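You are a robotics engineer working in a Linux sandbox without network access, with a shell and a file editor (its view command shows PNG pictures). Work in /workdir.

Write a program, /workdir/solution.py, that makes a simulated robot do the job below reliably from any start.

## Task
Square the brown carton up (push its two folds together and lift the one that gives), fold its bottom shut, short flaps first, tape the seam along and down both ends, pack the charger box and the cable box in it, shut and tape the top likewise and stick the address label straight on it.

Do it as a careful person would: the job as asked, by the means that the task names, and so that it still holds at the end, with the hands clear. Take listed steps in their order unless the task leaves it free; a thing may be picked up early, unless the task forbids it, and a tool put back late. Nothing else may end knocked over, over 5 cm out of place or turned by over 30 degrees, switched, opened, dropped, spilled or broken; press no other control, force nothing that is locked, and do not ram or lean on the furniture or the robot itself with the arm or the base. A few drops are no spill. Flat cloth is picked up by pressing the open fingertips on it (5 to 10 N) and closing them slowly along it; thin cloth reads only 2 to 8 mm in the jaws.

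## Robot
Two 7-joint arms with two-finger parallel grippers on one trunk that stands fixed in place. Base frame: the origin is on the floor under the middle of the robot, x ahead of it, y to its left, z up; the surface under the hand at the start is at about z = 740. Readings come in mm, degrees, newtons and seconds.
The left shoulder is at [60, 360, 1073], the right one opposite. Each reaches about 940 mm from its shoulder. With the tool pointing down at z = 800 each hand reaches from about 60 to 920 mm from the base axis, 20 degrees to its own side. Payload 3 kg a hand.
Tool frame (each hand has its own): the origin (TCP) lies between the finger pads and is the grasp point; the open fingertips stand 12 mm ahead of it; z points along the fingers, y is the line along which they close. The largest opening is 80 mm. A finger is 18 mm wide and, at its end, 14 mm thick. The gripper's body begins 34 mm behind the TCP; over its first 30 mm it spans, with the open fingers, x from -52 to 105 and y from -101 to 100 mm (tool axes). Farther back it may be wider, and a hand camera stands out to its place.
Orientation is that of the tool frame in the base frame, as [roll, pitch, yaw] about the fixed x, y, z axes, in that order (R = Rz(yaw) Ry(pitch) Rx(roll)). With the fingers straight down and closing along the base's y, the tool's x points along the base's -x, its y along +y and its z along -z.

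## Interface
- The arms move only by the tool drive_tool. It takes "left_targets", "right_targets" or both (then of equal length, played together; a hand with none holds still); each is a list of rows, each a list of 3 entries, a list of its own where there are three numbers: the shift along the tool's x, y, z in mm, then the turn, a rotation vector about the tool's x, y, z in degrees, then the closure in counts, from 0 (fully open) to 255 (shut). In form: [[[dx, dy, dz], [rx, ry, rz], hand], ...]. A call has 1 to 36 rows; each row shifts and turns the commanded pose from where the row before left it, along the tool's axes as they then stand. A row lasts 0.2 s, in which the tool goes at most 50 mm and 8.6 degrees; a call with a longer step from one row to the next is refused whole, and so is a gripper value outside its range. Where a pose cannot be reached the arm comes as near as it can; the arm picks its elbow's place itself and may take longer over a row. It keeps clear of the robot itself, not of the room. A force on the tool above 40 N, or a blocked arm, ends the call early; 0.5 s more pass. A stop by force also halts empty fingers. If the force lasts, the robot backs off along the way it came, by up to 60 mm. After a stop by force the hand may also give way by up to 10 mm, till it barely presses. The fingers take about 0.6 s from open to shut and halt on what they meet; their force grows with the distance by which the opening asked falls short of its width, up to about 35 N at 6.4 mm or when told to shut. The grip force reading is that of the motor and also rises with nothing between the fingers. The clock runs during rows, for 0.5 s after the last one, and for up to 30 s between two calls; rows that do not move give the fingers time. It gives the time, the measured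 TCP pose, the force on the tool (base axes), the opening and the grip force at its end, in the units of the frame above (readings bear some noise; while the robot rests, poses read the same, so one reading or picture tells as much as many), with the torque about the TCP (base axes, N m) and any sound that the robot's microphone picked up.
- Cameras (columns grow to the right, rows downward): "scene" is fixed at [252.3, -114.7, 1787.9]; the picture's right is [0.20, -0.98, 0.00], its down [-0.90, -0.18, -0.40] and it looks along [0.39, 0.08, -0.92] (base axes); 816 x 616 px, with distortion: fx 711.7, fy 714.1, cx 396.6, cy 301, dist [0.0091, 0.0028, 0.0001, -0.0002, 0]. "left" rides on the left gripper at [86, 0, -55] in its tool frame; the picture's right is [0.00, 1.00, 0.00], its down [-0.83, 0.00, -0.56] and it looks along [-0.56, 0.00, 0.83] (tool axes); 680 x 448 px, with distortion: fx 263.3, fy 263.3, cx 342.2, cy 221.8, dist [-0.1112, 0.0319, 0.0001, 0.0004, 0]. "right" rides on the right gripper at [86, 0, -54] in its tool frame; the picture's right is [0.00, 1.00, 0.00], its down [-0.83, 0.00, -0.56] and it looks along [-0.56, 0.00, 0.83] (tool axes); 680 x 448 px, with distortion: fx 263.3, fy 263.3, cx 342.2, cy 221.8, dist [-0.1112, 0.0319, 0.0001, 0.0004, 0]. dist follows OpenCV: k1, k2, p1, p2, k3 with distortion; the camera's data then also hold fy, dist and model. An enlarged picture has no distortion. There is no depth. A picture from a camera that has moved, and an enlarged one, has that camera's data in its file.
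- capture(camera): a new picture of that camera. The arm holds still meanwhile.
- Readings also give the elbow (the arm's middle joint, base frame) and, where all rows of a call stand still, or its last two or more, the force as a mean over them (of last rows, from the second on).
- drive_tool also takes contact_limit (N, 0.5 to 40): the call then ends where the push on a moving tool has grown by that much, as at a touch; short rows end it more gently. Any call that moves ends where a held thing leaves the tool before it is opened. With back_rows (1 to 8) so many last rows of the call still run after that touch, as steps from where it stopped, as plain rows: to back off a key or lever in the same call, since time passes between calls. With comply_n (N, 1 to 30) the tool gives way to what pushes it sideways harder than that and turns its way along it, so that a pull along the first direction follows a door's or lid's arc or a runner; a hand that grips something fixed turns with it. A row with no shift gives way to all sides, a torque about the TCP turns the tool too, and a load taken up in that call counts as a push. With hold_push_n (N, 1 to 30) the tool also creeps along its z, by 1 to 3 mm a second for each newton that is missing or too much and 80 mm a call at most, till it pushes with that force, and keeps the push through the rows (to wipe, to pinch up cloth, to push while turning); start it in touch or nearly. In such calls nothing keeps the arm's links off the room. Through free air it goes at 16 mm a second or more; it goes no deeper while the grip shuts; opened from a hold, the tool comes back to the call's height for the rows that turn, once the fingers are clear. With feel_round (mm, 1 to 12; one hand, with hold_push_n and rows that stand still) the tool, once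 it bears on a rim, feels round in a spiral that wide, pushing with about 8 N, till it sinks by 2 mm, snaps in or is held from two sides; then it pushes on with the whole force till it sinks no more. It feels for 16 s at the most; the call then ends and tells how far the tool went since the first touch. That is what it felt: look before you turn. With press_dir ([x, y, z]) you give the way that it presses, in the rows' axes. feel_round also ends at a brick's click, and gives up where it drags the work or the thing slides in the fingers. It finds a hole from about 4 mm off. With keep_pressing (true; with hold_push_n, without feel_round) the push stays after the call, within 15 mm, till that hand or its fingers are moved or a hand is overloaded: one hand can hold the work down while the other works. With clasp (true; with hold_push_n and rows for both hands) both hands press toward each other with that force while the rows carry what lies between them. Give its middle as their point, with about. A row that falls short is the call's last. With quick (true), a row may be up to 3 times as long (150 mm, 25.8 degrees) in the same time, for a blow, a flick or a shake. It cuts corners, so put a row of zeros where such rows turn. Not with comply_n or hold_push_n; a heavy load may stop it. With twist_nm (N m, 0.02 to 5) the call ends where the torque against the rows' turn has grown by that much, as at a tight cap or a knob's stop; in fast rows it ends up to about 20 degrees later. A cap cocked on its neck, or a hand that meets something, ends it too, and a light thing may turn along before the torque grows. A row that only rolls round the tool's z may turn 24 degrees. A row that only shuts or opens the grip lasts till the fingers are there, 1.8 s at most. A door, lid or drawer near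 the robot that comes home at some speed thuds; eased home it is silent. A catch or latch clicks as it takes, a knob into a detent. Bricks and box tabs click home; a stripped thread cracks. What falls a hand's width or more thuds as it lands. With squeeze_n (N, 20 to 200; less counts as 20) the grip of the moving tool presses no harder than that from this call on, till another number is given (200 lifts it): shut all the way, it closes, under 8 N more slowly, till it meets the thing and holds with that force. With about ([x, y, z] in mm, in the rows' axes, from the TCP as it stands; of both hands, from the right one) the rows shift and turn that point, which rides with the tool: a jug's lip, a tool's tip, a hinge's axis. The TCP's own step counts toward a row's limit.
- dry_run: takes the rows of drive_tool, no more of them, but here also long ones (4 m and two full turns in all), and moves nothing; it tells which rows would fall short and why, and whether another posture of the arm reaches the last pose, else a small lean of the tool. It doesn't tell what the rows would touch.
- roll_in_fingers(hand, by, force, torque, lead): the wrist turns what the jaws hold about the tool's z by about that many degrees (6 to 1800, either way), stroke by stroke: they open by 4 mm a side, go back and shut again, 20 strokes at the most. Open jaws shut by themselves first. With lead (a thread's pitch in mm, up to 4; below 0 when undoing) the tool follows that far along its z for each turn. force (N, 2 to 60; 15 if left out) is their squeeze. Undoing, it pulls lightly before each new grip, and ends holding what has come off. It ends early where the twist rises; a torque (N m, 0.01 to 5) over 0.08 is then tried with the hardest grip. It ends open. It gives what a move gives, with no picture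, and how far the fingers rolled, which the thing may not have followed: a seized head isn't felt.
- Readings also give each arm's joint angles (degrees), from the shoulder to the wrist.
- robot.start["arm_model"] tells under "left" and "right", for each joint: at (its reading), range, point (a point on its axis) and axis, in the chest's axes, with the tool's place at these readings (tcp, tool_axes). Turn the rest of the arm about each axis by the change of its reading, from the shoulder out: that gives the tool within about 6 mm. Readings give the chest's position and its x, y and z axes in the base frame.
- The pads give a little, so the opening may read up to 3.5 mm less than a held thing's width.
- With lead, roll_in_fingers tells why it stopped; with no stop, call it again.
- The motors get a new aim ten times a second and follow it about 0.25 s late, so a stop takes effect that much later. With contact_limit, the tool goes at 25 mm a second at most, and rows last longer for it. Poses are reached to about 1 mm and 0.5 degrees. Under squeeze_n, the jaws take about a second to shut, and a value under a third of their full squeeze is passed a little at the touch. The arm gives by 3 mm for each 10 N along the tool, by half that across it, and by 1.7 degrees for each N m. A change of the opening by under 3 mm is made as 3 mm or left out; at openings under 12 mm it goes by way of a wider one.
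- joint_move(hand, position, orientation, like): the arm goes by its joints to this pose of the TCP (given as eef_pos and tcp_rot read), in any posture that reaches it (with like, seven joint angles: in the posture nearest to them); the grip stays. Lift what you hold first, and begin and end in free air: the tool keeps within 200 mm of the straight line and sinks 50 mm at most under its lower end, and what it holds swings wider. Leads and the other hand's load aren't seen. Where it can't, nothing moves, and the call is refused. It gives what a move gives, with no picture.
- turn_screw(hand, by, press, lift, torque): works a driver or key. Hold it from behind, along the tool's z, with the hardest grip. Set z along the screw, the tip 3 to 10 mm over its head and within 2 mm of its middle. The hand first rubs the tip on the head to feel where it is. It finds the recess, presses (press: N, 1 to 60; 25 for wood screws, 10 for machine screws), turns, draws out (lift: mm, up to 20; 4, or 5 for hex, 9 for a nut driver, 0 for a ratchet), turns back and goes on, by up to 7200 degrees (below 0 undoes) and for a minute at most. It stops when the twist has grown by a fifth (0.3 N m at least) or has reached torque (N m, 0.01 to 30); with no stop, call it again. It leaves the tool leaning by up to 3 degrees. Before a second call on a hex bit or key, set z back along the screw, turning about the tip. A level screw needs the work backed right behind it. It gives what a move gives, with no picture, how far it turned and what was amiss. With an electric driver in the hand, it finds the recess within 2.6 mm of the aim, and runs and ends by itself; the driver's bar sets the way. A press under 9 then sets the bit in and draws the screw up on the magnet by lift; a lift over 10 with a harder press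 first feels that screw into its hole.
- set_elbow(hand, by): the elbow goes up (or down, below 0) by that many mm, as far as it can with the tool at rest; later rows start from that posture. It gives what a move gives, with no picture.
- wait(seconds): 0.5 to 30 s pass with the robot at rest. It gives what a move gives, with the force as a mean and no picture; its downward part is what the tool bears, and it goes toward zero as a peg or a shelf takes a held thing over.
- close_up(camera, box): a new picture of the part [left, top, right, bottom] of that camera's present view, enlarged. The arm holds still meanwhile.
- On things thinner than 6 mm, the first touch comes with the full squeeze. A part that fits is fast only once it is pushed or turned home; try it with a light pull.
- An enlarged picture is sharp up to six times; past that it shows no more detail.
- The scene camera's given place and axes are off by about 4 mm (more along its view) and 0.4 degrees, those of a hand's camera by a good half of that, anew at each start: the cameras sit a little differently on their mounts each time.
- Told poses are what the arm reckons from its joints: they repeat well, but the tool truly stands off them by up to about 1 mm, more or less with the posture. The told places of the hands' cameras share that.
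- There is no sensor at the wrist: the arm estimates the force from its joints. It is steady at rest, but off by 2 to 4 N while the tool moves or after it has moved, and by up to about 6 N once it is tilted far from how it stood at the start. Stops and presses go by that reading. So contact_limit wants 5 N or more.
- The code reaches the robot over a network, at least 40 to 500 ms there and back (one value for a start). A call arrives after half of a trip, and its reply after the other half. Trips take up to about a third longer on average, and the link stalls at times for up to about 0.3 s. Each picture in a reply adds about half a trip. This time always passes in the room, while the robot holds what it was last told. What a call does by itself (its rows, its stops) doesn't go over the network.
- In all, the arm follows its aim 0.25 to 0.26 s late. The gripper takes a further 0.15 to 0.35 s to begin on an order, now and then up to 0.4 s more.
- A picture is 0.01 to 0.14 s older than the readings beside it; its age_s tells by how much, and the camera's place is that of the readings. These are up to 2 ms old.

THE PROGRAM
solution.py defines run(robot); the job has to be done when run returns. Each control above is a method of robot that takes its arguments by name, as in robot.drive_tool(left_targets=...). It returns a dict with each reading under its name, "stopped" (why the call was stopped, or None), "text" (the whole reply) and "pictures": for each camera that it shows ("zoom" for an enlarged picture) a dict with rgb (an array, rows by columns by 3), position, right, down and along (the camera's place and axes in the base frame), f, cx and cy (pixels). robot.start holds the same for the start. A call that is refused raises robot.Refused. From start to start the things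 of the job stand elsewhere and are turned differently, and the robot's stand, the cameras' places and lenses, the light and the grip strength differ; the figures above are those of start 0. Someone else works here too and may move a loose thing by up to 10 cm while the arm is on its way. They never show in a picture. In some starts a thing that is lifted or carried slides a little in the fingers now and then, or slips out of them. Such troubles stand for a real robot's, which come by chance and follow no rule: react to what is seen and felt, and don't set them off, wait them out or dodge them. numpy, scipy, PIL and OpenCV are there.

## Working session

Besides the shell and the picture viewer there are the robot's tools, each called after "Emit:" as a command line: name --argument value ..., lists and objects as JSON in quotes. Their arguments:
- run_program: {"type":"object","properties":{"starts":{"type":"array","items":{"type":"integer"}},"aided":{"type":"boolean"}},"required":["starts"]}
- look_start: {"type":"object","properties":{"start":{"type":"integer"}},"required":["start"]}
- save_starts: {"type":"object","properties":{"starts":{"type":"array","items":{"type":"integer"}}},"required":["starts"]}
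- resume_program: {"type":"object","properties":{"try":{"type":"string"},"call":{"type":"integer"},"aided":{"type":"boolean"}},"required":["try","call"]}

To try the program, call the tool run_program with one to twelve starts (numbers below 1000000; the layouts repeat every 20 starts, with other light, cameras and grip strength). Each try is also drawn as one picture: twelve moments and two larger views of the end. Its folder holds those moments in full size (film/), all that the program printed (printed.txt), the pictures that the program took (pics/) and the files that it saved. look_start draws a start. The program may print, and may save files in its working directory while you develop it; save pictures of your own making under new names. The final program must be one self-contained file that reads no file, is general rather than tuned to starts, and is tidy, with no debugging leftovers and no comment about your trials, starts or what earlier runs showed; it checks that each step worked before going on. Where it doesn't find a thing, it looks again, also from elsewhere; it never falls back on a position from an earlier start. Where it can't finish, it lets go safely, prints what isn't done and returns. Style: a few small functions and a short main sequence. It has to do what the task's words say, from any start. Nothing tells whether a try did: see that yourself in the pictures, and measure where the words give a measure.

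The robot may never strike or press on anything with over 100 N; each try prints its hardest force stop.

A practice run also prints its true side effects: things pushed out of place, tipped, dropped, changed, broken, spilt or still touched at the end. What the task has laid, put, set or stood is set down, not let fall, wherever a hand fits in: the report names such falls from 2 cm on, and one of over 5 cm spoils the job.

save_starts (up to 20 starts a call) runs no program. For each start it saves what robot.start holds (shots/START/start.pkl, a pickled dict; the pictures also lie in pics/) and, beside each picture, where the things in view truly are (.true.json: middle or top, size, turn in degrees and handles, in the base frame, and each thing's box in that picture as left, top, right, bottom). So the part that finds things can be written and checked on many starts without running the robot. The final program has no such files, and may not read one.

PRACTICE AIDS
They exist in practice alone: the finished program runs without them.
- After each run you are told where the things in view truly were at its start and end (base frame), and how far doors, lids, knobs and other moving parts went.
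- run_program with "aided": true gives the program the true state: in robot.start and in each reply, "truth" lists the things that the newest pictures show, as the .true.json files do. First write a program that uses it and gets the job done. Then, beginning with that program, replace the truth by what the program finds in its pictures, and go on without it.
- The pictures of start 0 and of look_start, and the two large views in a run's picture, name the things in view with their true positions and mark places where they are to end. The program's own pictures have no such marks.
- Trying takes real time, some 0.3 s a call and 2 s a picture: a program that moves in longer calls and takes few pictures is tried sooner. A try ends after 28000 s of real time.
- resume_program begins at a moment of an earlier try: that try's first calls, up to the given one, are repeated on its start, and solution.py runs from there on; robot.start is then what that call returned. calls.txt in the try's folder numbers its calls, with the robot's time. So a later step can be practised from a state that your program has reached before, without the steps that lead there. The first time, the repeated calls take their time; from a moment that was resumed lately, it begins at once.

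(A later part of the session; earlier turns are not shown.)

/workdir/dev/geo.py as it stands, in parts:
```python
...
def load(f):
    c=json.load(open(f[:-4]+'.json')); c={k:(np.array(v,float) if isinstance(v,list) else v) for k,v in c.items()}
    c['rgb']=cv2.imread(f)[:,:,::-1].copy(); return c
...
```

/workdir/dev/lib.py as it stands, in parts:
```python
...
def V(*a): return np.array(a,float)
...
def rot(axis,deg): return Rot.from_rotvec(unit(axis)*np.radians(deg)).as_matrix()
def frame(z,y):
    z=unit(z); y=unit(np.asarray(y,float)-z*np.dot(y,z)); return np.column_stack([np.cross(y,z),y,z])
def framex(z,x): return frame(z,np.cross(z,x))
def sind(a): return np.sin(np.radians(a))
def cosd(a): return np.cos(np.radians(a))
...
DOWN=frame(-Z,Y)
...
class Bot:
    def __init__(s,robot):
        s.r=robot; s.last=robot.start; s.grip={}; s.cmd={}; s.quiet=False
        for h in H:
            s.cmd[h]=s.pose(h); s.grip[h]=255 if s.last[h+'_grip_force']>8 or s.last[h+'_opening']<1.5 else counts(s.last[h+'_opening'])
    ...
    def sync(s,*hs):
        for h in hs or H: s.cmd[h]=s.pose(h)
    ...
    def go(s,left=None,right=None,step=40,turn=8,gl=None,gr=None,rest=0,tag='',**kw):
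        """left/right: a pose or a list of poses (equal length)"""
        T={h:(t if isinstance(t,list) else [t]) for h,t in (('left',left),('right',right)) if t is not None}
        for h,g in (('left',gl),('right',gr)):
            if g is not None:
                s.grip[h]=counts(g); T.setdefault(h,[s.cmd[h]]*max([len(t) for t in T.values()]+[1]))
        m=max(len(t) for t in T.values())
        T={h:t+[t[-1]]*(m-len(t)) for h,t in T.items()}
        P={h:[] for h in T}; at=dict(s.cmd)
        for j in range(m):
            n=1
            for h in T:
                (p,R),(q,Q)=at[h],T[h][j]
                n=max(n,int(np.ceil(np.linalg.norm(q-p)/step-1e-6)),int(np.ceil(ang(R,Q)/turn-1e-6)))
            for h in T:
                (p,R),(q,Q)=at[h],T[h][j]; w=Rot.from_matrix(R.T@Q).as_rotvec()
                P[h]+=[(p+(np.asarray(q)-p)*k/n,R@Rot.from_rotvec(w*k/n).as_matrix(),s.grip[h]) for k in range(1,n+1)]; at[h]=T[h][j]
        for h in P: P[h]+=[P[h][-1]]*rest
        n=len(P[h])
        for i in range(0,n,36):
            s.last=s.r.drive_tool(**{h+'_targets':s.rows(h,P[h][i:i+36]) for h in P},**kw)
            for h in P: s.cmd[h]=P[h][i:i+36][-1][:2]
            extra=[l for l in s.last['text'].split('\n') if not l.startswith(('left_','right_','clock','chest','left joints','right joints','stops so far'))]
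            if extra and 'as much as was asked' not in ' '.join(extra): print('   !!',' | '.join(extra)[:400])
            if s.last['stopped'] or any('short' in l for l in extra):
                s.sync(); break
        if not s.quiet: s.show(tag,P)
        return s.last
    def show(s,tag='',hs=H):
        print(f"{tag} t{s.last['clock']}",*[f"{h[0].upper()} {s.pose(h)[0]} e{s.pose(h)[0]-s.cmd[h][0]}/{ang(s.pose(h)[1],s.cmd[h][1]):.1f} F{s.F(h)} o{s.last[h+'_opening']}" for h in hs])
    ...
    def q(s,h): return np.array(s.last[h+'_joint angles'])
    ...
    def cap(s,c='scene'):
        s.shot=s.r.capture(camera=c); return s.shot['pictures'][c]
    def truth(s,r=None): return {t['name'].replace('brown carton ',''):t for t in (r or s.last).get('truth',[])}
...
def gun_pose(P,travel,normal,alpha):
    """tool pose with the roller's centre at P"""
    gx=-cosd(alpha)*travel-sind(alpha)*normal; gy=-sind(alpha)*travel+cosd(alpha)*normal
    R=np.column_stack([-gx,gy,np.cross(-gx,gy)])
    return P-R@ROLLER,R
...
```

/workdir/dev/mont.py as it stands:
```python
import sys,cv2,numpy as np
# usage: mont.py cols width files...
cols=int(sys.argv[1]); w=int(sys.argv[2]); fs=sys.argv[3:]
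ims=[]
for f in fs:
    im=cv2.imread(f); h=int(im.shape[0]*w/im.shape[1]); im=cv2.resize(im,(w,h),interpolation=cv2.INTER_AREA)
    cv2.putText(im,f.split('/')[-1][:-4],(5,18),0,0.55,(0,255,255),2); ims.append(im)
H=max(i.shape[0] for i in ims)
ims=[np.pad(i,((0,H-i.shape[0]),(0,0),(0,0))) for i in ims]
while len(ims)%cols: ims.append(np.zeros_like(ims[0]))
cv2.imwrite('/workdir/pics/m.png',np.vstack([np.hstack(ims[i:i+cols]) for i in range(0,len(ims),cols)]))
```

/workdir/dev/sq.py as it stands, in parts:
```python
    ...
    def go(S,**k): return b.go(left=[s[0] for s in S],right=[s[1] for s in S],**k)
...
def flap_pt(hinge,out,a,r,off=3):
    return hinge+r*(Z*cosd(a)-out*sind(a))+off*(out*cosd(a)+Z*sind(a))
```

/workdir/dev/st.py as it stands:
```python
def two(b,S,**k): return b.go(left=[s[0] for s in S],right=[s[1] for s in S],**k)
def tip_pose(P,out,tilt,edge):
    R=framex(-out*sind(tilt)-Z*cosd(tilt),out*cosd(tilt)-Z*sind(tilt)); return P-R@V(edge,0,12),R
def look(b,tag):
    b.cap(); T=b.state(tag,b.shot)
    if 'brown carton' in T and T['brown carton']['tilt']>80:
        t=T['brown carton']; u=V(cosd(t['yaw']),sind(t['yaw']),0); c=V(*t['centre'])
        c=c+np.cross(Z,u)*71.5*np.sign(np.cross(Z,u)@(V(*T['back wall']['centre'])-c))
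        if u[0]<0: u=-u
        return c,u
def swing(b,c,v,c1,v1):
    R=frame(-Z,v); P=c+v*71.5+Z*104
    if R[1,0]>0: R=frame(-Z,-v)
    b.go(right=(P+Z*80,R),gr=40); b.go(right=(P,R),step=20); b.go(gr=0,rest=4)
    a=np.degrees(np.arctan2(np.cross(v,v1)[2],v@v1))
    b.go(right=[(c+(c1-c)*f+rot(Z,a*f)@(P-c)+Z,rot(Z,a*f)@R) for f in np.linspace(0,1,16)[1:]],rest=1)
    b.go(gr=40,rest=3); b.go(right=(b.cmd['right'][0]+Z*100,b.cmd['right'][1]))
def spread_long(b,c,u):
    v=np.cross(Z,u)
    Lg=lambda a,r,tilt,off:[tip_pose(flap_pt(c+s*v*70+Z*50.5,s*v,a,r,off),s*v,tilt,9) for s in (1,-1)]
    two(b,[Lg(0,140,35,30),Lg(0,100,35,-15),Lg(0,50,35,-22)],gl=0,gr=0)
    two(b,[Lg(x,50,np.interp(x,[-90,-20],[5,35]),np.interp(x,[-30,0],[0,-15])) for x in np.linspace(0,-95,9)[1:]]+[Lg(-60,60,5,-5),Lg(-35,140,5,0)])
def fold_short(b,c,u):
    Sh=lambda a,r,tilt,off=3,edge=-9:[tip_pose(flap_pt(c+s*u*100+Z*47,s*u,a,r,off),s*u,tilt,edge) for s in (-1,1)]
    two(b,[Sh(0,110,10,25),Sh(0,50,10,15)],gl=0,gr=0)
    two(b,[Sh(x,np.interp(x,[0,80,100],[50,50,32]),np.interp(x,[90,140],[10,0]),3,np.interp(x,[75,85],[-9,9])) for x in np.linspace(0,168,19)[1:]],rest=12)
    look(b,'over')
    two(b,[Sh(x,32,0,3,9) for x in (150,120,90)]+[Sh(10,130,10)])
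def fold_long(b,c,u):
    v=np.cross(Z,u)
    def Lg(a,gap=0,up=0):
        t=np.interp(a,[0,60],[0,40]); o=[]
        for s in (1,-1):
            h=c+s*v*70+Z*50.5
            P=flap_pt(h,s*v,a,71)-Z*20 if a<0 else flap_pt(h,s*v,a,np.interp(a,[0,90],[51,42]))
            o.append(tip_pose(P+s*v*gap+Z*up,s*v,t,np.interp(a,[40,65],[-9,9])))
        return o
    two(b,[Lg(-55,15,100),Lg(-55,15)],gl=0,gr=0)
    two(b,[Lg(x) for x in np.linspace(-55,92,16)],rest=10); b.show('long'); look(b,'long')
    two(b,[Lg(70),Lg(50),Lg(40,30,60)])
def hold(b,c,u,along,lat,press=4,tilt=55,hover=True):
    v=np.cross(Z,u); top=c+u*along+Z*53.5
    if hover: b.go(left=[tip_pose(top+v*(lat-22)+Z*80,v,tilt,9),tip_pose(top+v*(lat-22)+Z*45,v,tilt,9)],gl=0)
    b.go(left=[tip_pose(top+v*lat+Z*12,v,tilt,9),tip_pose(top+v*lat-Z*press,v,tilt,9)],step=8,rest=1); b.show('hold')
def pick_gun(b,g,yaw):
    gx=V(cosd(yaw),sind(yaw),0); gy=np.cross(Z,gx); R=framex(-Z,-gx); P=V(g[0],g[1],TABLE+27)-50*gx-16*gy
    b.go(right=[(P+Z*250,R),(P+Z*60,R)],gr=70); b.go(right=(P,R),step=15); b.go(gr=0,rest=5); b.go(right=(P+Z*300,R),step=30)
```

Emit:
resume_program --try "019_start9" --call 33 --aided true

```text
start 9: the program ran to its end; ended at 141 s after 32 calls; force stops 2, the hardest at 50 N; side effects: pc gun is still touched; picture: runs/027_start9/film.png
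truly, at the start (base frame, mm): brown carton middle [564.0, -154.0, 742.0], turned -123.0 degrees; charger box middle [603.0, 125.0, 758.0], turned 133.0 degrees; brown carton inside top [527.0, -130.0, 813.0], turned -123.0 degrees; cable box middle [490.0, 240.0, 753.0], turned -102.0 degrees; address label middle [748.0, 83.0, 815.0], turned -93.0 degrees; brown carton back wall middle [489.0, -271.0, 751.0], turned to 178.0 degrees (shut 90.0, open 0.0); brown carton back bottom flap middle [416.0, -225.0, 751.0], turned to 0.0 degrees (shut 90.0, open 0.0); brown carton right wall middle [473.0, -297.0, 744.0], turned to 2.0 degrees (shut 90.0, open 0.0); brown carton left wall middle [581.0, -128.0, 748.0], turned to 2.0 degrees (shut 90.0, open 0.0); brown carton right bottom flap middle [403.0, -252.0, 744.0], turned to -0.0 degrees (shut 90.0, open 0.0); brown carton front bottom flap middle [492.0, -107.0, 742.0], turned to 0.0 degrees (shut 90.0, open 0.0); brown carton back top flap middle [562.0, -318.0, 751.0], turned to 0.0 degrees (shut 90.0, open 0.0); brown carton left bottom flap middle [511.0, -84.0, 748.0], turned to 0.0 degrees (shut 90.0, open 0.0); brown carton right top flap middle [542.0, -341.0, 744.0], turned to -0.0 degrees (shut 90.0, open 0.0); brown carton front top flap middle [637.0, -200.0, 742.0], turned to 0.0 degrees (shut 90.0, open 0.0); brown carton left top flap middle [650.0, -173.0, 748.0], turned to 0.0 degrees (shut 90.0, open 0.0)
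truly, at the end (base frame, mm): brown carton middle [468.0, -44.0, 861.0], turned -174.0 degrees; charger box middle [609.0, 139.0, 758.0], turned 119.0 degrees; brown carton inside top [475.0, -115.0, 906.0], turned -174.0 degrees; cable box middle [490.0, 240.0, 753.0], turned -102.0 degrees; address label middle [748.0, 83.0, 815.0], turned -93.0 degrees; brown carton front bottom flap middle [467.0, -36.0, 947.0], turned to -12.6 degrees (shut 90.0, open 0.0); red tape gun middle [650.0, -476.0, 1069.0], turned 14.0 degrees; brown carton right bottom flap middle [390.0, -125.0, 938.0], turned to 34.7 degrees (shut 90.0, open 0.0); brown carton left bottom flap middle [551.0, -106.0, 937.0], turned to 36.9 degrees (shut 90.0, open 0.0); brown carton right wall middle [370.0, -127.0, 861.0], turned to 86.7 degrees (shut 90.0, open 0.0); brown carton front top flap middle [468.0, -44.0, 775.0], turned to 1.1 degrees (shut 90.0, open 0.0); brown carton left wall middle [573.0, -105.0, 861.0], turned to 86.7 degrees (shut 90.0, open 0.0); brown carton back bottom flap middle [476.0, -196.0, 947.0], turned to -13.5 degrees (shut 90.0, open 0.0); brown carton back wall middle [475.0, -187.0, 861.0], turned to 93.3 degrees (shut 90.0, open 0.0); brown carton right top flap middle [370.0, -126.0, 779.0], turned to 0.0 degrees (shut 90.0, open 0.0); brown carton left top flap middle [573.0, -105.0, 779.0], turned to -0.0 degrees (shut 90.0, open 0.0)
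truly, parts that move: brown carton back wall turns from 90 (shut) to 0 (open) degrees: 178 at the start, 82.4 to 178 on the way, 93.3 at the end; brown carton back bottom flap turns from 90 (shut) to 0 (open) degrees: 0 at the start, -42.8 to 3.3 on the way, -13.5 at the end; brown carton right wall turns from 90 (shut) to 0 (open) degrees: 2 at the start, 2 to 97.6 on the way, 86.7 at the end; brown carton left wall turns from 90 (shut) to 0 (open) degrees: 2 at the start, 2 to 97.6 on the way, 86.7 at the end; brown carton right bottom flap turns from 90 (shut) to 0 (open) degrees: -0 at the start, -0 to 73.7 on the way, 34.7 at the end; brown carton front bottom flap turns from 90 (shut) to 0 (open) degrees: 0 at the start, -41.8 to 3.4 on the way, -12.6 at the end; brown carton back top flap turns from 90 (shut) to 0 (open) degrees: 0 at the start, -0.5 to 1.9 on the way, 1.9 at the end; brown carton left bottom flap turns from 90 (shut) to 0 (open) degrees: 0 at the start, 0 to 77.7 on the way, 36.9 at the end
free C[396, -53, 861] y-101 t90 W98,82,98 B[lrfb]0,0,0,0 T[lrfb]-0,0,?,-0
swung C[518, 42, 861] y-172 t90 W92,88,92 B[lrfb]0,0,0,-0 T[lrfb]-0,0,1,-0
spread C[519, 42, 861] y-172 t90 W91,89,91 B[lrfb]0,0,-42,-43 T[lrfb]-0,0,1,0
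   !! left hand out of reach, approached as far as the arm can: row 1 (row 1: the arm would meet the other arm; short by 19.0 mm and 0.0 degrees)
over C[511, 41, 861] y-172 t90 W90,90,90 B[lrfb]1,0,-42,-43 T[lrfb]-0,0,1,0
   !! left hand out of reach, approached as far as the arm can: row 2 (row 2: the arm would meet the other arm; short by 9.0 mm and 1.0 degrees)
short C[539, 45, 861] y166 t90 W90,90,90 B[lrfb]37,35,-42,-42 T[lrfb]-0,0,1,-0
   !! stopped in row 11 (right hand): the force on the tool passed its limit at 50 N (the readings are from after the stop); the commanded pose is now the measured one
long t123.5 L [548.5  59.  965. ] e[0. 0. 0.]/0.0 F[ 1.6  2.1 -1.8] o0.0 R [ 503.8 -101.2  956.8] e[0. 0. 0.]/0.0 F[ 0.4 -2.1  1.1] o0.0
long C[541, 50, 862] y166 t90 W90,90,90 B[lrfb]37,35,3,3 T[lrfb]-0,0,2,1
   !! stopped in row 3 (right hand): the force on the tool passed its limit at 49 N (the readings are from after the stop); the commanded pose is now the measured one
rel C[535, 38, 861] y167 t90 W90,90,90 B[lrfb]37,35,-13,-13 T[lrfb]-0,0,1,0
hold t130.8 L [449.  -21.9 924.5] e[-0.5 -0.8 -0.3]/0.2 F[-0.7  1.5 -0.2] o0.0 R [ 559.7 -299.5 1080.4] e[-0.3  0.5  0.4]/0.2 F[ 0.8 -0.5 -0.5] o0.0
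held C[465, -36, 874] y-174 t95 W88,92,88 B[lrfb]37,35,-12,-14 T[lrfb]-0,0,1,2
gun t141.0 L [449.3 -22.1 924.5] e[-0.2 -1.  -0.3]/0.2 F[-0.4  2.6 -1.3] o0.0 R [ 605.9 -504.  1067.2] e[-0.5 -0.4  0.2]/0.6 F[-0.2  0.3 -3.7] o21.8
held C[468, -44, 861] y-174 t90 W87,93,87 B[lrfb]37,35,-13,-14 T[lrfb]-0,0,1,?
(array([ 475.5, -115.1,  861. ]), array([ 1. ,  0.1, -0. ]))
```

```bash
cd /workdir
python3 - <<'E'
s=open('dev/lib.py').read()
s=s.replace("                s.sync(); break","                s.sync()\n                if s.strict and 'contact_limit' not in kw: s.show('FAIL'); print(s.q('left'),s.q('right')); raise SystemError('stop')\n                break").replace("s.quiet=False","s.quiet=False; s.strict=True")
open('dev/lib.py','w').write(s)
s=open('dev/st.py').read()
i=s.index('def swing'); j=s.index('def spread_long')
s=s[:i]+'''def swing(b,c,v,c1,v1,lean=0):
    d=Z*cosd(lean)+v*sind(lean); R=frame(-d,v); P=c+v*71.5+Z*50.5+d*54
    if (R@X)@(X+Y)>0: R=frame(-d,-v)
    b.go(right=(P+d*60+Z*40,R),gr=50); b.go(right=[(P+d*50,R),(P,R)],step=25); b.go(gr=0,rest=3)
    a=np.degrees(np.arctan2(np.cross(v,v1)[2],v@v1))
    b.go(right=[(c+(c1-c)*f+rot(Z,a*f)@(P-c)+Z,rot(Z,a*f)@R) for f in np.linspace(0,1,13)[1:]],rest=1)
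    b.go(gr=50,rest=2); p,R=b.cmd['right']; b.go(right=[(p-R@Z*50,R),(p-R@Z*60+Z*50,R)])
'''+s[j:]
s=s.replace("if u[0]<0: u=-u","if u[0]+u[1]<0: u=-u").replace("s*u,tilt,edge) for s in (-1,1)]","s*u,tilt,edge) for s in (1,-1)]")
open('dev/st.py','w').write(s)
E
cat > dev/e4.py <<'E'
def run(robot):
    b=Bot(robot); b.quiet=True
    c,u=look(b,'stand'); v=np.cross(Z,u)
    b.go(left=(V(350,50,1100),DOWN),right=(V(560,-250,1100),framex(-Z,-Y)),gl=0,gr=0)
    b.go(right=(V(600,-200,1080),framex(-Z,X)))
    spread_long(b,c,u)
    b.go(left=(V(480,150,1080),framex(-Z,Y)),right=(V(480,-230,1080),framex(-Z,-Y)))
    c,u=look(b,'spread')
    fold_short(b,c,u)
    b.go(left=(V(480,250,1080),framex(-Z,Y)))
    c,u=look(b,'short'); v=np.cross(Z,u)
    swing(b,c,-v,V(520,-30,c[2]),rot(Z,8)@-Y,43)
    b.go(right=(V(540,-230,1080),framex(-Z,-Y)))
    c,u=look(b,'swung'); fold_long(b,c,u)
    b.go(right=(V(560,-300,1080),framex(-Z,-Y)))
    c,u=look(b,'rel'); hold(b,c,u,-70,-10); look(b,'held')
    pick_gun(b,(651,-476),14); b.show('gun'); print(look(b,'held'))
E
cat dev/lib.py dev/sq.py dev/st.py dev/e4.py > solution.py
```

```text
(no output)
```

Emit:
resume_program --try "019_start9" --call 33 --aided true

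```text
start 9: the program crashed; ended at 140 s after 29 calls; force stops 1, the hardest at 46 N; side effects: pc carton is still touched; pc carton back bottom is still touched; pc carton front bottom is still touched; picture: runs/028_start9/film.png
truly, at the start (base frame, mm): brown carton middle [564.0, -154.0, 742.0], turned -123.0 degrees; charger box middle [603.0, 125.0, 758.0], turned 133.0 degrees; brown carton inside top [527.0, -130.0, 813.0], turned -123.0 degrees; cable box middle [490.0, 240.0, 753.0], turned -102.0 degrees; address label middle [748.0, 83.0, 815.0], turned -93.0 degrees; brown carton back wall middle [489.0, -271.0, 751.0], turned to 178.0 degrees (shut 90.0, open 0.0); brown carton back bottom flap middle [416.0, -225.0, 751.0], turned to 0.0 degrees (shut 90.0, open 0.0); brown carton right wall middle [473.0, -297.0, 744.0], turned to 2.0 degrees (shut 90.0, open 0.0); brown carton left wall middle [581.0, -128.0, 748.0], turned to 2.0 degrees (shut 90.0, open 0.0); brown carton right bottom flap middle [403.0, -252.0, 744.0], turned to -0.0 degrees (shut 90.0, open 0.0); brown carton front bottom flap middle [492.0, -107.0, 742.0], turned to 0.0 degrees (shut 90.0, open 0.0); brown carton back top flap middle [562.0, -318.0, 751.0], turned to 0.0 degrees (shut 90.0, open 0.0); brown carton left bottom flap middle [511.0, -84.0, 748.0], turned to 0.0 degrees (shut 90.0, open 0.0); brown carton right top flap middle [542.0, -341.0, 744.0], turned to -0.0 degrees (shut 90.0, open 0.0); brown carton front top flap middle [637.0, -200.0, 742.0], turned to 0.0 degrees (shut 90.0, open 0.0); brown carton left top flap middle [650.0, -173.0, 748.0], turned to 0.0 degrees (shut 90.0, open 0.0)
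truly, at the end (base frame, mm): brown carton middle [517.0, 63.0, 861.0], turned -173.0 degrees; charger box middle [609.0, 139.0, 758.0], turned 119.0 degrees; brown carton inside top [526.0, -8.0, 906.0], turned -173.0 degrees; cable box middle [490.0, 240.0, 753.0], turned -102.0 degrees; address label middle [748.0, 83.0, 815.0], turned -93.0 degrees; brown carton right bottom flap middle [458.0, -18.0, 909.0], turned to 89.2 degrees (shut 90.0, open 0.0); brown carton back bottom flap middle [525.0, -47.0, 925.0], turned to 69.0 degrees (shut 90.0, open 0.0); brown carton right wall middle [422.0, -22.0, 861.0], turned to 87.3 degrees (shut 90.0, open 0.0); brown carton front bottom flap middle [521.0, 37.0, 936.0], turned to 48.2 degrees (shut 90.0, open 0.0); brown carton back wall middle [529.0, -80.0, 861.0], turned to 92.7 degrees (shut 90.0, open 0.0); brown carton left bottom flap middle [589.0, 1.0, 909.0], turned to 88.6 degrees (shut 90.0, open 0.0); brown carton right top flap middle [422.0, -21.0, 779.0], turned to 0.0 degrees (shut 90.0, open 0.0); brown carton back top flap middle [529.0, -80.0, 775.0], turned to 0.1 degrees (shut 90.0, open 0.0); brown carton left wall middle [624.0, 4.0, 861.0], turned to 87.3 degrees (shut 90.0, open 0.0); brown carton front top flap middle [517.0, 62.0, 775.0], turned to 1.2 degrees (shut 90.0, open 0.0); brown carton left top flap middle [624.0, 4.0, 779.0], turned to -0.0 degrees (shut 90.0, open 0.0)
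truly, parts that move: brown carton back wall turns from 90 (shut) to 0 (open) degrees: 178 at the start, 82.4 to 178 on the way, 92.7 at the end; brown carton back bottom flap turns from 90 (shut) to 0 (open) degrees: 0 at the start, -59.2 to 88.3 on the way, 69 at the end; brown carton right wall turns from 90 (shut) to 0 (open) degrees: 2 at the start, 2 to 97.6 on the way, 87.3 at the end; brown carton left wall turns from 90 (shut) to 0 (open) degrees: 2 at the start, 2 to 97.6 on the way, 87.3 at the end; brown carton right bottom flap turns from 90 (shut) to 0 (open) degrees: -0 at the start, -0 to 157.8 on the way, 89.2 at the end; brown carton front bottom flap turns from 90 (shut) to 0 (open) degrees: 0 at the start, -58.2 to 86.2 on the way, 48.2 at the end; brown carton back top flap turns from 90 (shut) to 0 (open) degrees: 0 at the start, -0.5 to 0.9 on the way, 0.1 at the end; brown carton left bottom flap turns from 90 (shut) to 0 (open) degrees: 0 at the start, 0 to 155.3 on the way, 88.6 at the end
stand C[396, -53, 861] y-101 t90 W98,82,98 B[lrfb]0,0,0,0 T[lrfb]-0,0,?,-0
spread C[399, -49, 861] y-100 t90 W94,86,94 B[lrfb]0,0,-43,-44 T[lrfb]-0,0,0,1
over C[398, -48, 861] y-100 t90 W90,90,90 B[lrfb]155,158,-58,-59 T[lrfb]-0,0,1,1
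short C[398, -48, 861] y-100 t90 W89,91,89 B[lrfb]88,89,-43,-44 T[lrfb]-0,0,1,1
swung C[518, 40, 861] y-172 t90 W88,92,88 B[lrfb]87,89,-43,-43 T[lrfb]-0,0,1,0
long t132.8 L [525.3  -0.8 931.4] e[1.3 1.5 3.4]/0.6 F[0.2 2.9 4.2] o0.0 R [533.1 -61.2 929.6] e[ 1.1 -1.9  1.6]/0.5 F[ 2.1 -3.1  7.2] o0.0
long C[519, 43, 861] y-172 t90 W87,93,87 B[lrfb]90,90,86,88 T[lrfb]-0,0,2,0
rel C[518, 42, 861] y-172 t90 W87,93,87 B[lrfb]88,89,44,46 T[lrfb]-0,0,2,1
   !! stopped in row 8 (left hand): the force on the tool passed its limit at 46 N (the readings are from after the stop); the commanded pose is now the measured one
FAIL t140.4 L [460.5 -42.9 944.4] e[0. 0. 0.]/0.0 F[-2.5  2.3  2.6] o0.0 R [ 560.  -300.1 1080.1] e[0. 0. 0.]/0.0 F[1.  0.  0.9] o0.0
[  -8.3   14.1   53.7  133.3   95.5   17.9 -131.1] [ 32.9  -8.8 -25.  126.4  -4.6  61.4 -79.6]
Traceback (most recent call last):
  File "solution.py", line 215, in run
    c,u=look(b,'rel'); hold(b,c,u,-70,-10); look(b,'held')
                       ~~~~^^^^^^^^^^^^^^^
  File "solution.py", line 196, in hold
    b.go(left=[tip_pose(top+v*lat+Z*12,v,tilt,9),tip_pose(top+v*lat-Z*press,v,tilt,9)],step=8,rest=1); b.show('hold')
    ~~~~^^^^^^^^^^^^^^^^^^^^^^^^^^^^^^^^^^^^^^^^^^^^^^^^^^^^^^^^^^^^^^^^^^^^^^^^^^^^^^^^^^^^^^^^^^^^^
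  File "solution.py", line 60, in go
    if s.strict and 'contact_limit' not in kw: s.show('FAIL'); print(s.q('left'),s.q('right')); raise SystemError('stop')
                                                                                                ^^^^^^^^^^^^^^^^^^^^^^^^^
SystemError: stop
```

```bash
cd /workdir
python3 - <<'E'
s=open('dev/st.py').read()
i=s.index('def fold_long'); j=s.index('def pick_gun')
s=s[:i]+'''def fold_long(b,c,u,along=-55):
    v=np.cross(Z,u)
    def Lg(a,gap=0,up=0):
        t=np.interp(a,[0,80],[0,55]); o=[]
        for s in (1,-1):
            h=c+s*v*70+Z*50.5+u*along
            P=flap_pt(h,s*v,a,71)-Z*20 if a<0 else flap_pt(h,s*v,a,np.interp(a,[0,40,90],[51,49,48 if s>0 else 34]))
            o.append(tip_pose(P+s*v*gap+Z*up,s*v,t,np.interp(a,[40,65],[-9,9])))
        return o
    two(b,[Lg(-55,15,100),Lg(-55,15)],gl=0,gr=0)
    two(b,[Lg(x) for x in np.linspace(-55,92,16)]); look(b,'long')
    top=c+u*along+Z*53.5
    b.go(left=[on_top(top,v,22,2),on_top(top,v,-8,2),on_top(top,v,-8,-4)],right=[on_top(top,-v,36,-3)]*3,step=8); b.show('slid')
    b.go(right=[on_top(top,-v,50,20),on_top(top,-v,120,130)]); b.show('left')
def on_top(top,v,lat,dz): return tip_pose(top+v*lat+Z*dz,v,55,9)
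'''+s[j:]
open('dev/st.py','w').write(s)
E
cat > dev/e4.py <<'E'
def run(robot):
    b=Bot(robot); b.quiet=True
    c,u=look(b,'swung'); fold_long(b,c,u)
    b.go(right=(V(560,-300,1080),framex(-Z,-Y-X)))
    look(b,'held')
    pick_gun(b,(651,-476),14); b.show('gun'); print(look(b,'held'),b.cmd)
E
cat dev/lib.py dev/sq.py dev/st.py dev/e4.py > solution.py; tail -n 12 runs/028_start9/calls.txt
```

```text
51 120.5 s drive_tool
52 121.9 s drive_tool
53 124.8 s drive_tool
54 124.9 s capture
55 127.0 s drive_tool
56 132.8 s drive_tool
57 132.9 s capture
58 134.5 s drive_tool
59 136.1 s drive_tool
60 136.2 s capture
61 137.9 s drive_tool
62 140.4 s drive_tool
```

Emit:
resume_program --try "028_start9" --call 53 --aided true

```text
start 9: the program crashed; ended at 146 s after 12 calls; force stops 0; side effects: pc carton back bottom is still touched; pc carton front bottom is still touched; picture: runs/029_start9/film.png
truly, at the start (base frame, mm): brown carton middle [564.0, -154.0, 742.0], turned -123.0 degrees; charger box middle [603.0, 125.0, 758.0], turned 133.0 degrees; brown carton inside top [527.0, -130.0, 813.0], turned -123.0 degrees; cable box middle [490.0, 240.0, 753.0], turned -102.0 degrees; address label middle [748.0, 83.0, 815.0], turned -93.0 degrees; brown carton back wall middle [489.0, -271.0, 751.0], turned to 178.0 degrees (shut 90.0, open 0.0); brown carton back bottom flap middle [416.0, -225.0, 751.0], turned to 0.0 degrees (shut 90.0, open 0.0); brown carton right wall middle [473.0, -297.0, 744.0], turned to 2.0 degrees (shut 90.0, open 0.0); brown carton left wall middle [581.0, -128.0, 748.0], turned to 2.0 degrees (shut 90.0, open 0.0); brown carton right bottom flap middle [403.0, -252.0, 744.0], turned to -0.0 degrees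 (shut 90.0, open 0.0); brown carton front bottom flap middle [492.0, -107.0, 742.0], turned to 0.0 degrees (shut 90.0, open 0.0); brown carton back top flap middle [562.0, -318.0, 751.0], turned to 0.0 degrees (shut 90.0, open 0.0); brown carton left bottom flap middle [511.0, -84.0, 748.0], turned to 0.0 degrees (shut 90.0, open 0.0); brown carton right top flap middle [542.0, -341.0, 744.0], turned to -0.0 degrees (shut 90.0, open 0.0); brown carton front top flap middle [637.0, -200.0, 742.0], turned to 0.0 degrees (shut 90.0, open 0.0); brown carton left top flap middle [650.0, -173.0, 748.0], turned to 0.0 degrees (shut 90.0, open 0.0)
truly, at the end (base frame, mm): brown carton middle [518.0, 39.0, 861.0], turned -172.0 degrees; charger box middle [609.0, 139.0, 758.0], turned 119.0 degrees; brown carton inside top [528.0, -32.0, 906.0], turned -172.0 degrees; cable box middle [490.0, 240.0, 753.0], turned -102.0 degrees; address label middle [748.0, 83.0, 815.0], turned -93.0 degrees; brown carton right bottom flap middle [459.0, -43.0, 908.0], turned to 89.7 degrees (shut 90.0, open 0.0); brown carton back bottom flap middle [527.0, -69.0, 912.0], turned to 89.5 degrees (shut 90.0, open 0.0); brown carton front bottom flap middle [523.0, 4.0, 915.0], turned to 85.4 degrees (shut 90.0, open 0.0); brown carton right wall middle [424.0, -47.0, 861.0], turned to 87.3 degrees (shut 90.0, open 0.0); brown carton back wall middle [532.0, -104.0, 861.0], turned to 92.7 degrees (shut 90.0, open 0.0); brown carton left bottom flap middle [590.0, -22.0, 908.0], turned to 89.6 degrees (shut 90.0, open 0.0); brown carton right top flap middle [424.0, -47.0, 779.0], turned to 0.0 degrees (shut 90.0, open 0.0); brown carton left wall middle [626.0, -18.0, 861.0], turned to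 87.3 degrees (shut 90.0, open 0.0); brown carton back top flap middle [532.0, -104.0, 775.0], turned to 0.7 degrees (shut 90.0, open 0.0); brown carton front top flap middle [518.0, 38.0, 775.0], turned to 1.3 degrees (shut 90.0, open 0.0); brown carton left top flap middle [626.0, -18.0, 779.0], turned to -0.0 degrees (shut 90.0, open 0.0)
truly, parts that move: brown carton back wall turns from 90 (shut) to 0 (open) degrees: 178 at the start, 82.4 to 178 on the way, 92.7 at the end; brown carton back bottom flap turns from 90 (shut) to 0 (open) degrees: 0 at the start, -59.2 to 90.3 on the way, 89.5 at the end; brown carton right wall turns from 90 (shut) to 0 (open) degrees: 2 at the start, 2 to 97.6 on the way, 87.3 at the end; brown carton left wall turns from 90 (shut) to 0 (open) degrees: 2 at the start, 2 to 97.6 on the way, 87.3 at the end; brown carton right bottom flap turns from 90 (shut) to 0 (open) degrees: -0 at the start, -0 to 157.8 on the way, 89.7 at the end; brown carton front bottom flap turns from 90 (shut) to 0 (open) degrees: 0 at the start, -58.2 to 90.1 on the way, 85.4 at the end; brown carton back top flap turns from 90 (shut) to 0 (open) degrees: 0 at the start, -0.5 to 1.9 on the way, 0.7 at the end; brown carton left bottom flap turns from 90 (shut) to 0 (open) degrees: 0 at the start, 0 to 155.3 on the way, 89.6 at the end
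swung C[518, 40, 861] y-172 t90 W88,92,88 B[lrfb]87,89,-43,-43 T[lrfb]-0,0,1,0
long C[518, 38, 861] y-172 t90 W87,93,87 B[lrfb]90,90,90,86 T[lrfb]-0,0,0,2
slid t132.5 L [474.3 -40.6 927.1] e[0.4 1.2 2.3]/0.4 F[-3.   2.5  9.4] o0.0 R [479.4 -77.5 927. ] e[0.3 1.2 1.2]/0.5 F[-0.4 -1.5  5.8] o0.0
left t134.1 L [474.3 -40.6 927.1] e[0.4 1.2 2.3]/0.4 F[-1.8  3.5  9.7] o0.0 R [ 491.3 -161.9 1059.7] e[0.5 0.  0.9]/0.2 F[-0.9 -1.   0. ] o0.0
held C[518, 39, 861] y-172 t90 W87,93,87 B[lrfb]90,90,86,90 T[lrfb]-0,0,1,1
   !! heard: thud | stopped in row 10 (right hand): the held thing left the tool; the commanded pose is now the measured one
FAIL t146.4 L [474.5 -40.4 928.4] e[0. 0. 0.]/0.0 F[-0.8  0.7  6.2] o0.0 R [ 605.2 -503.1 1068.2] e[0. 0. 0.]/0.0 F[-0.3  0.2 -1.2] o0.0
[  -7.7   18.3   49.6  131.4  102.8   23.3 -141.7] [ 11.2   3.2 -26.3 115.5   1.5  61.5 -29.9]
Traceback (most recent call last):
  File "solution.py", line 204, in run
    pick_gun(b,(651,-476),14); b.show('gun'); print(look(b,'held'),b.cmd)
    ~~~~~~~~^^^^^^^^^^^^^^^^^
  File "solution.py", line 198, in pick_gun
    b.go(right=[(P+Z*250,R),(P+Z*60,R)],gr=70); b.go(right=(P,R),step=15); b.go(gr=0,rest=5); b.go(right=(P+Z*300,R),step=30)
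                                                                                              ~~~~^^^^^^^^^^^^^^^^^^^^^^^^^^^
  File "solution.py", line 60, in go
    if s.strict and 'contact_limit' not in kw: s.show('FAIL'); print(s.q('left'),s.q('right')); raise SystemError('stop')
                                                                                                ^^^^^^^^^^^^^^^^^^^^^^^^^
SystemError: stop
```

```bash
cd /workdir; ls runs/029_start9/film; python3 dev/mont.py 3 500 $(ls runs/029_start9/film/*.png | tail -6); tail -n 12 runs/029_start9/calls.txt
```

```text
00_82s.png
01_89s.png
02_95s.png
03_106s.png
04_112s.png
05_119s.png
06_125s.png
07_125s.png
08_131s.png
09_137s.png
10_146s.png
11_146s.png
54 124.9 s capture
55 126.9 s drive_tool
56 130.7 s drive_tool
57 130.7 s capture
58 132.5 s drive_tool
59 134.1 s drive_tool
60 136.7 s drive_tool
61 136.7 s capture
62 139.5 s drive_tool
63 140.9 s drive_tool
64 143.4 s drive_tool
65 146.4 s drive_tool
```

View /workdir/pics/m.png

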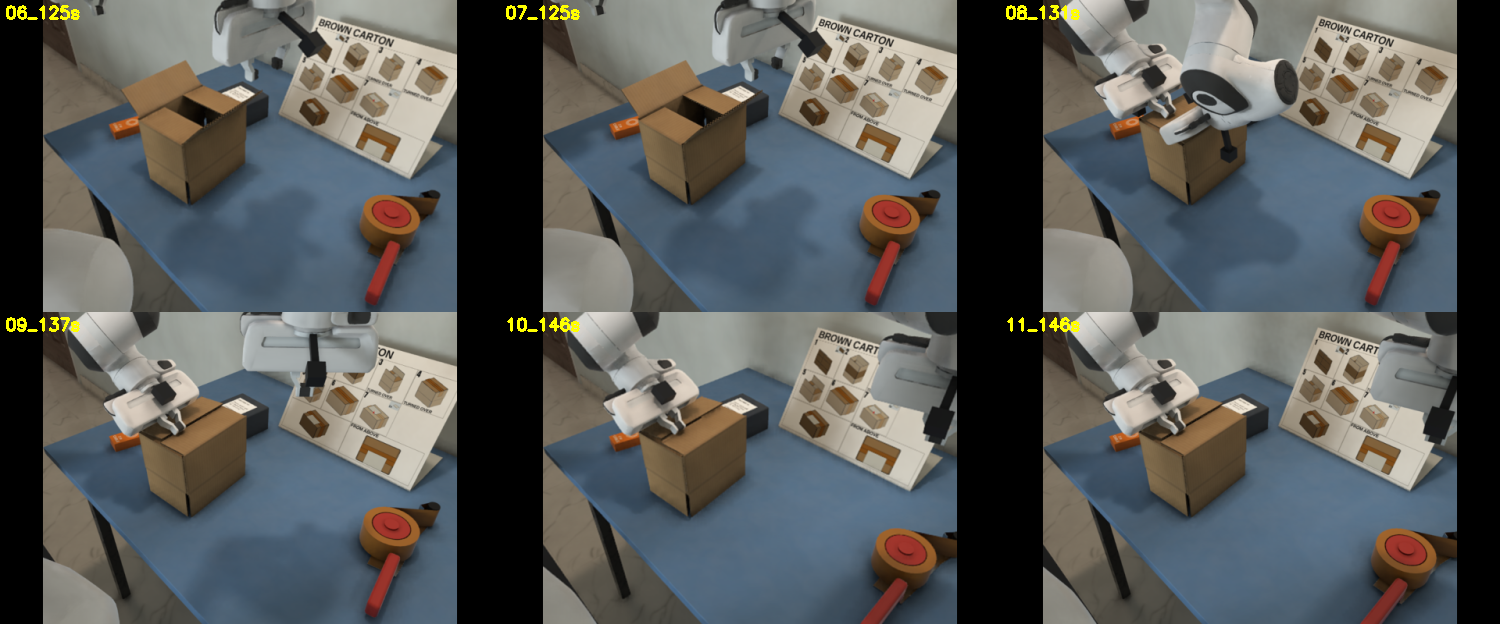

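```bash
cd /workdir
python3 - <<'E'
import json,glob
for s in range(20):
    o={}
    for f in glob.glob(f'shots/{s}/pics/*.true.json'):
        for t in json.load(open(f))['things']:
            if t['name'] in('leaflet','label feeder','red tape gun'): o[t['name']]=(t.get('centre'),t.get('size') if t['name']=='leaflet' else '',t.get('yaw'),t.get('tilt'))
    print(s,o)
E
cd dev; python3 - <<'E'
from geo import *
import glob
ims=[]
for s in range(20):
    c=load(f'../shots/{s}/pics/000_scene.png'); im=top(c,740,(200,1100),(-800,550),4)[:,:,::-1].copy()
    for x in (400,600,800,1000): cv2.line(im,(0,(1100-x)//4),(400,(1100-x)//4),(0,255,255),1)
    for y in (-400,0,400): cv2.line(im,((550-y)//4,0),((550-y)//4,400),(0,255,255),1)
    cv2.putText(im,str(s),(3,20),0,.7,(0,0,255),2); ims.append(im)
cv2.imwrite('../pics/m.png',np.vstack([np.hstack(ims[i:i+5]) for i in range(0,20,5)]))
E
```

```text
0 {'red tape gun': ([570.0, -416.0, 769.0], '', 28.0, 0)}
1 {'red tape gun': ([645.0, -484.0, 769.0], '', 7.0, 0), 'leaflet': ([979.0, -169.0, 873.0], [420.0, 193.0, 265.0], -91.0, 0)}
2 {'label feeder': ([801.0, 74.0, 777.0], '', -97.0, 0), 'leaflet': ([882.0, -258.0, 873.0], [420.0, 193.0, 265.0], -99.0, 0)}
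3 {'leaflet': ([893.0, -335.0, 873.0], [420.0, 193.0, 265.0], -99.0, 0)}
4 {'red tape gun': ([579.0, -603.0, 769.0], '', 37.0, 0), 'label feeder': ([834.0, 83.0, 777.0], '', -72.0, 0)}
5 {'label feeder': ([881.0, 242.0, 777.0], '', -69.0, 0), 'red tape gun': ([686.0, -416.0, 769.0], '', 21.0, 0)}
6 {'label feeder': ([823.0, 154.0, 777.0], '', -70.0, 0)}
7 {}
8 {'label feeder': ([828.0, 161.0, 777.0], '', -90.0, 0), 'red tape gun': ([639.0, -507.0, 769.0], '', 30.0, 0)}
9 {}
10 {}
11 {'red tape gun': ([684.0, -622.0, 769.0], '', -9.0, 0), 'label feeder': ([723.0, 149.0, 777.0], '', -116.0, 0), 'leaflet': ([910.0, -196.0, 873.0], [420.0, 193.0, 265.0], -94.0, 0)}
12 {'label feeder': ([824.0, 36.0, 777.0], '', -90.0, 0), 'red tape gun': ([528.0, -566.0, 769.0], '', 17.0, 0)}
13 {}
14 {'label feeder': ([830.0, 151.0, 777.0], '', -121.0, 0)}
15 {'label feeder': ([773.0, 163.0, 777.0], '', -74.0, 0)}
16 {}
17 {'red tape gun': ([692.0, -442.0, 769.0], '', 16.0, 0)}
18 {}
19 {'label feeder': ([866.0, 141.0, 777.0], '', -78.0, 0), 'red tape gun': ([828.0, -489.0, 769.0], '', -1.0, 0)}
```

View /workdir/pics/m.png

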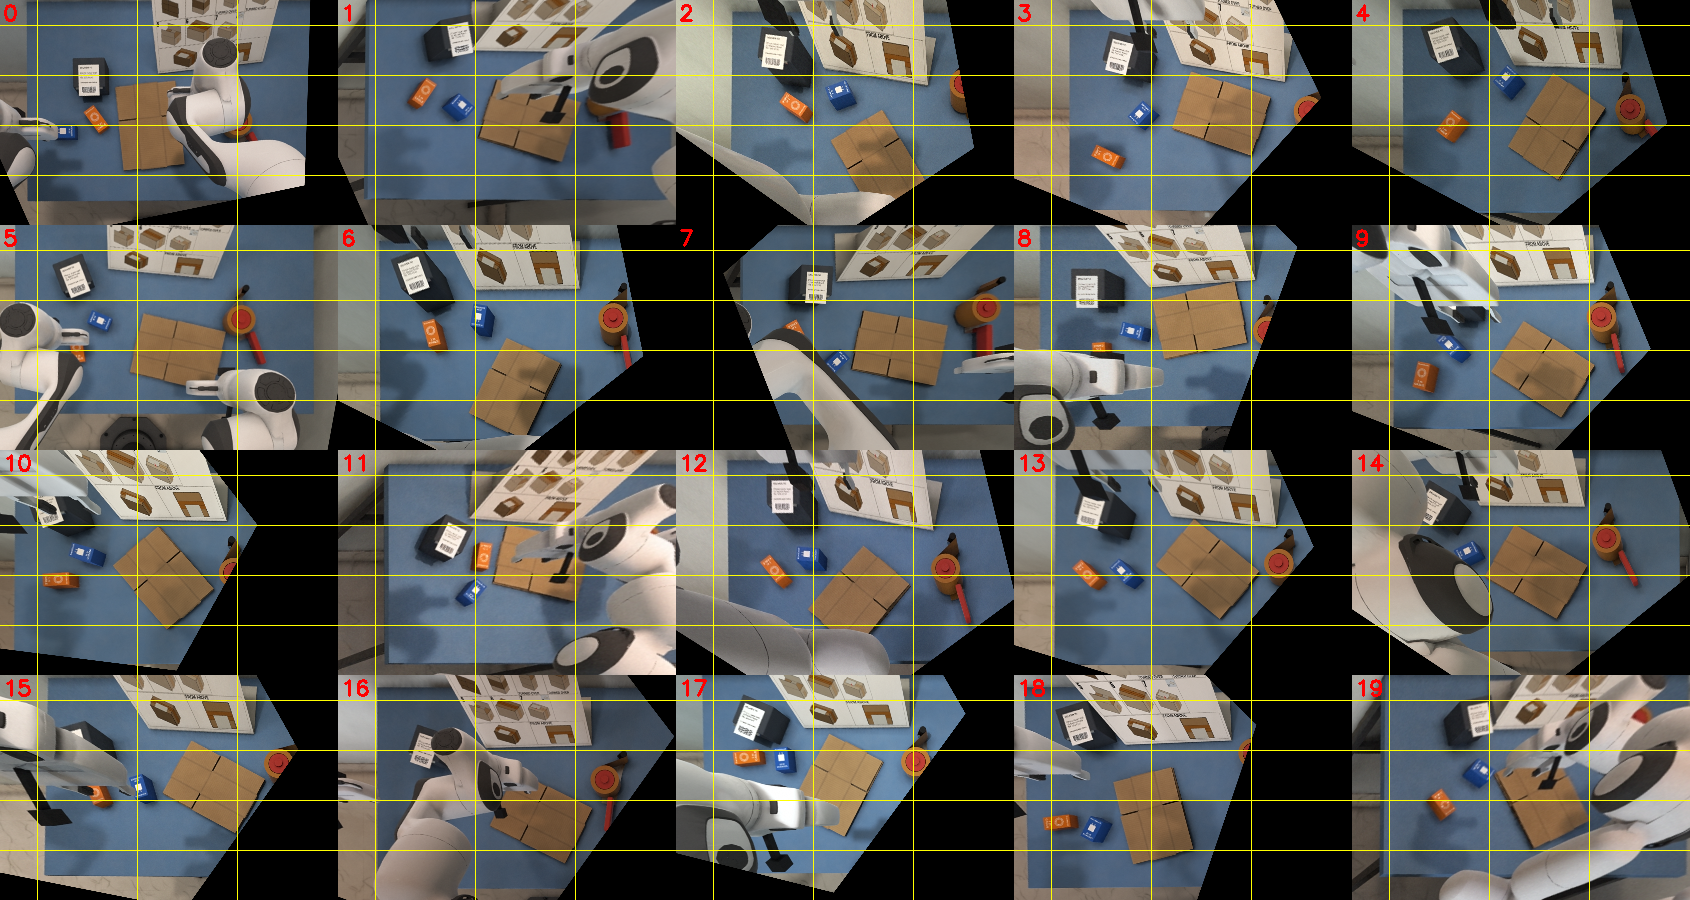

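```bash
cd /workdir
cat > dev/e4.py <<'E'
def run(robot):
    b=Bot(robot); b.quiet=True
    c,u=look(b,'held'); g=(651,-476),14
    for i in range(3):
        try: pick_gun(b,*g); break
        except SystemError:
            b.cap('right'); t=b.truth(b.shot)['red tape gun']; print(t); g=t['centre'],t['yaw']
    b.go(right=gun_pose(c+Z*(53.5+60)+u*150-Y*100,-u,Z,100),step=30)
    b.go(right=gun_pose(c+Z*(53.5-50)+u*140,-u,Z,120),step=20,rest=1)
    print(look(b,'held'),b.q('right')); b.show('ready')
E
cat dev/lib.py dev/sq.py dev/st.py dev/e4.py > solution.py
```

```text
(no output)
```

Emit:
resume_program --try "029_start9" --call 60 --aided true

```text
start 9: the program ran to its end; ended at 153 s after 8 calls; force stops 0; side effects: pc carton back bottom is still touched; pc carton front bottom is still touched; pc gun is still touched; picture: runs/030_start9/film.png
truly, at the start (base frame, mm): brown carton middle [564.0, -154.0, 742.0], turned -123.0 degrees; charger box middle [603.0, 125.0, 758.0], turned 133.0 degrees; brown carton inside top [527.0, -130.0, 813.0], turned -123.0 degrees; cable box middle [490.0, 240.0, 753.0], turned -102.0 degrees; address label middle [748.0, 83.0, 815.0], turned -93.0 degrees; brown carton back wall middle [489.0, -271.0, 751.0], turned to 178.0 degrees (shut 90.0, open 0.0); brown carton back bottom flap middle [416.0, -225.0, 751.0], turned to 0.0 degrees (shut 90.0, open 0.0); brown carton right wall middle [473.0, -297.0, 744.0], turned to 2.0 degrees (shut 90.0, open 0.0); brown carton left wall middle [581.0, -128.0, 748.0], turned to 2.0 degrees (shut 90.0, open 0.0); brown carton right bottom flap middle [403.0, -252.0, 744.0], turned to -0.0 degrees (shut 90.0, open 0.0); brown carton front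 bottom flap middle [492.0, -107.0, 742.0], turned to 0.0 degrees (shut 90.0, open 0.0); brown carton back top flap middle [562.0, -318.0, 751.0], turned to 0.0 degrees (shut 90.0, open 0.0); brown carton left bottom flap middle [511.0, -84.0, 748.0], turned to 0.0 degrees (shut 90.0, open 0.0); brown carton right top flap middle [542.0, -341.0, 744.0], turned to -0.0 degrees (shut 90.0, open 0.0); brown carton front top flap middle [637.0, -200.0, 742.0], turned to 0.0 degrees (shut 90.0, open 0.0); brown carton left top flap middle [650.0, -173.0, 748.0], turned to 0.0 degrees (shut 90.0, open 0.0)
truly, at the end (base frame, mm): brown carton middle [518.0, 39.0, 861.0], turned -172.0 degrees; charger box middle [609.0, 139.0, 758.0], turned 119.0 degrees; cable box middle [490.0, 240.0, 753.0], turned -102.0 degrees; address label middle [748.0, 83.0, 815.0], turned -93.0 degrees; brown carton right bottom flap middle [459.0, -44.0, 908.0], turned to 90.0 degrees (shut 90.0, open 0.0); brown carton back bottom flap middle [527.0, -69.0, 912.0], turned to 90.3 degrees (shut 90.0, open 0.0); brown carton front bottom flap middle [523.0, 4.0, 914.0], turned to 86.3 degrees (shut 90.0, open 0.0); red tape gun middle [782.0, 5.0, 964.0], turned -172.0 degrees; brown carton right wall middle [424.0, -47.0, 861.0], turned to 87.3 degrees (shut 90.0, open 0.0); brown carton back wall middle [532.0, -104.0, 861.0], turned to 92.7 degrees (shut 90.0, open 0.0); brown carton left bottom flap middle [590.0, -22.0, 908.0], turned to 90.0 degrees (shut 90.0, open 0.0); brown carton right top flap middle [424.0, -47.0, 779.0], turned to 0.0 degrees (shut 90.0, open 0.0); brown carton left wall middle [626.0, -18.0, 861.0], turned to 87.3 degrees (shut 90.0, open 0.0); brown carton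 back top flap middle [532.0, -104.0, 775.0], turned to 0.9 degrees (shut 90.0, open 0.0); brown carton front top flap middle [518.0, 38.0, 775.0], turned to 1.1 degrees (shut 90.0, open 0.0); brown carton left top flap middle [626.0, -18.0, 779.0], turned to -0.0 degrees (shut 90.0, open 0.0)
truly, parts that move: brown carton back wall turns from 90 (shut) to 0 (open) degrees: 178 at the start, 92.4 to 178 on the way, 92.7 at the end; brown carton back bottom flap turns from 90 (shut) to 0 (open) degrees: 0 at the start, -42.7 to 90.3 on the way, 90.3 at the end; brown carton right wall turns from 90 (shut) to 0 (open) degrees: 2 at the start, 2 to 87.6 on the way, 87.3 at the end; brown carton left wall turns from 90 (shut) to 0 (open) degrees: 2 at the start, 2 to 87.6 on the way, 87.3 at the end; brown carton right bottom flap turns from 90 (shut) to 0 (open) degrees: -0 at the start, -0 to 90 on the way, 90 at the end; brown carton front bottom flap turns from 90 (shut) to 0 (open) degrees: 0 at the start, -43.1 to 90.1 on the way, 86.3 at the end; brown carton back top flap turns from 90 (shut) to 0 (open) degrees: 0 at the start, 0 to 1.9 on the way, 0.9 at the end; brown carton left bottom flap turns from 90 (shut) to 0 (open) degrees: 0 at the start, 0 to 90 on the way, 90 at the end
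held C[518, 39, 861] y-172 t90 W87,93,87 B[lrfb]90,90,86,90 T[lrfb]-0,0,1,1
held C[518, 39, 861] y-172 t90 W87,93,87 B[lrfb]90,90,86,90 T[lrfb]?,0,1,1
(array([528. , -31.8, 861. ]), array([ 1. ,  0.1, -0. ])) [13.9 62.4 -2.9 53.7 94.1 87.4 93.6]
ready t152.7 L [474.6 -40.7 927.2] e[ 0.1  0.1 -0.1]/0.0 F[-1.9  2.1 11.9] o0.0 R [ 790.5    7.9 1013.3] e[-1.6  2.6  0.3]/0.6 F[-1.8 -2.5 -2.9] o21.8
```

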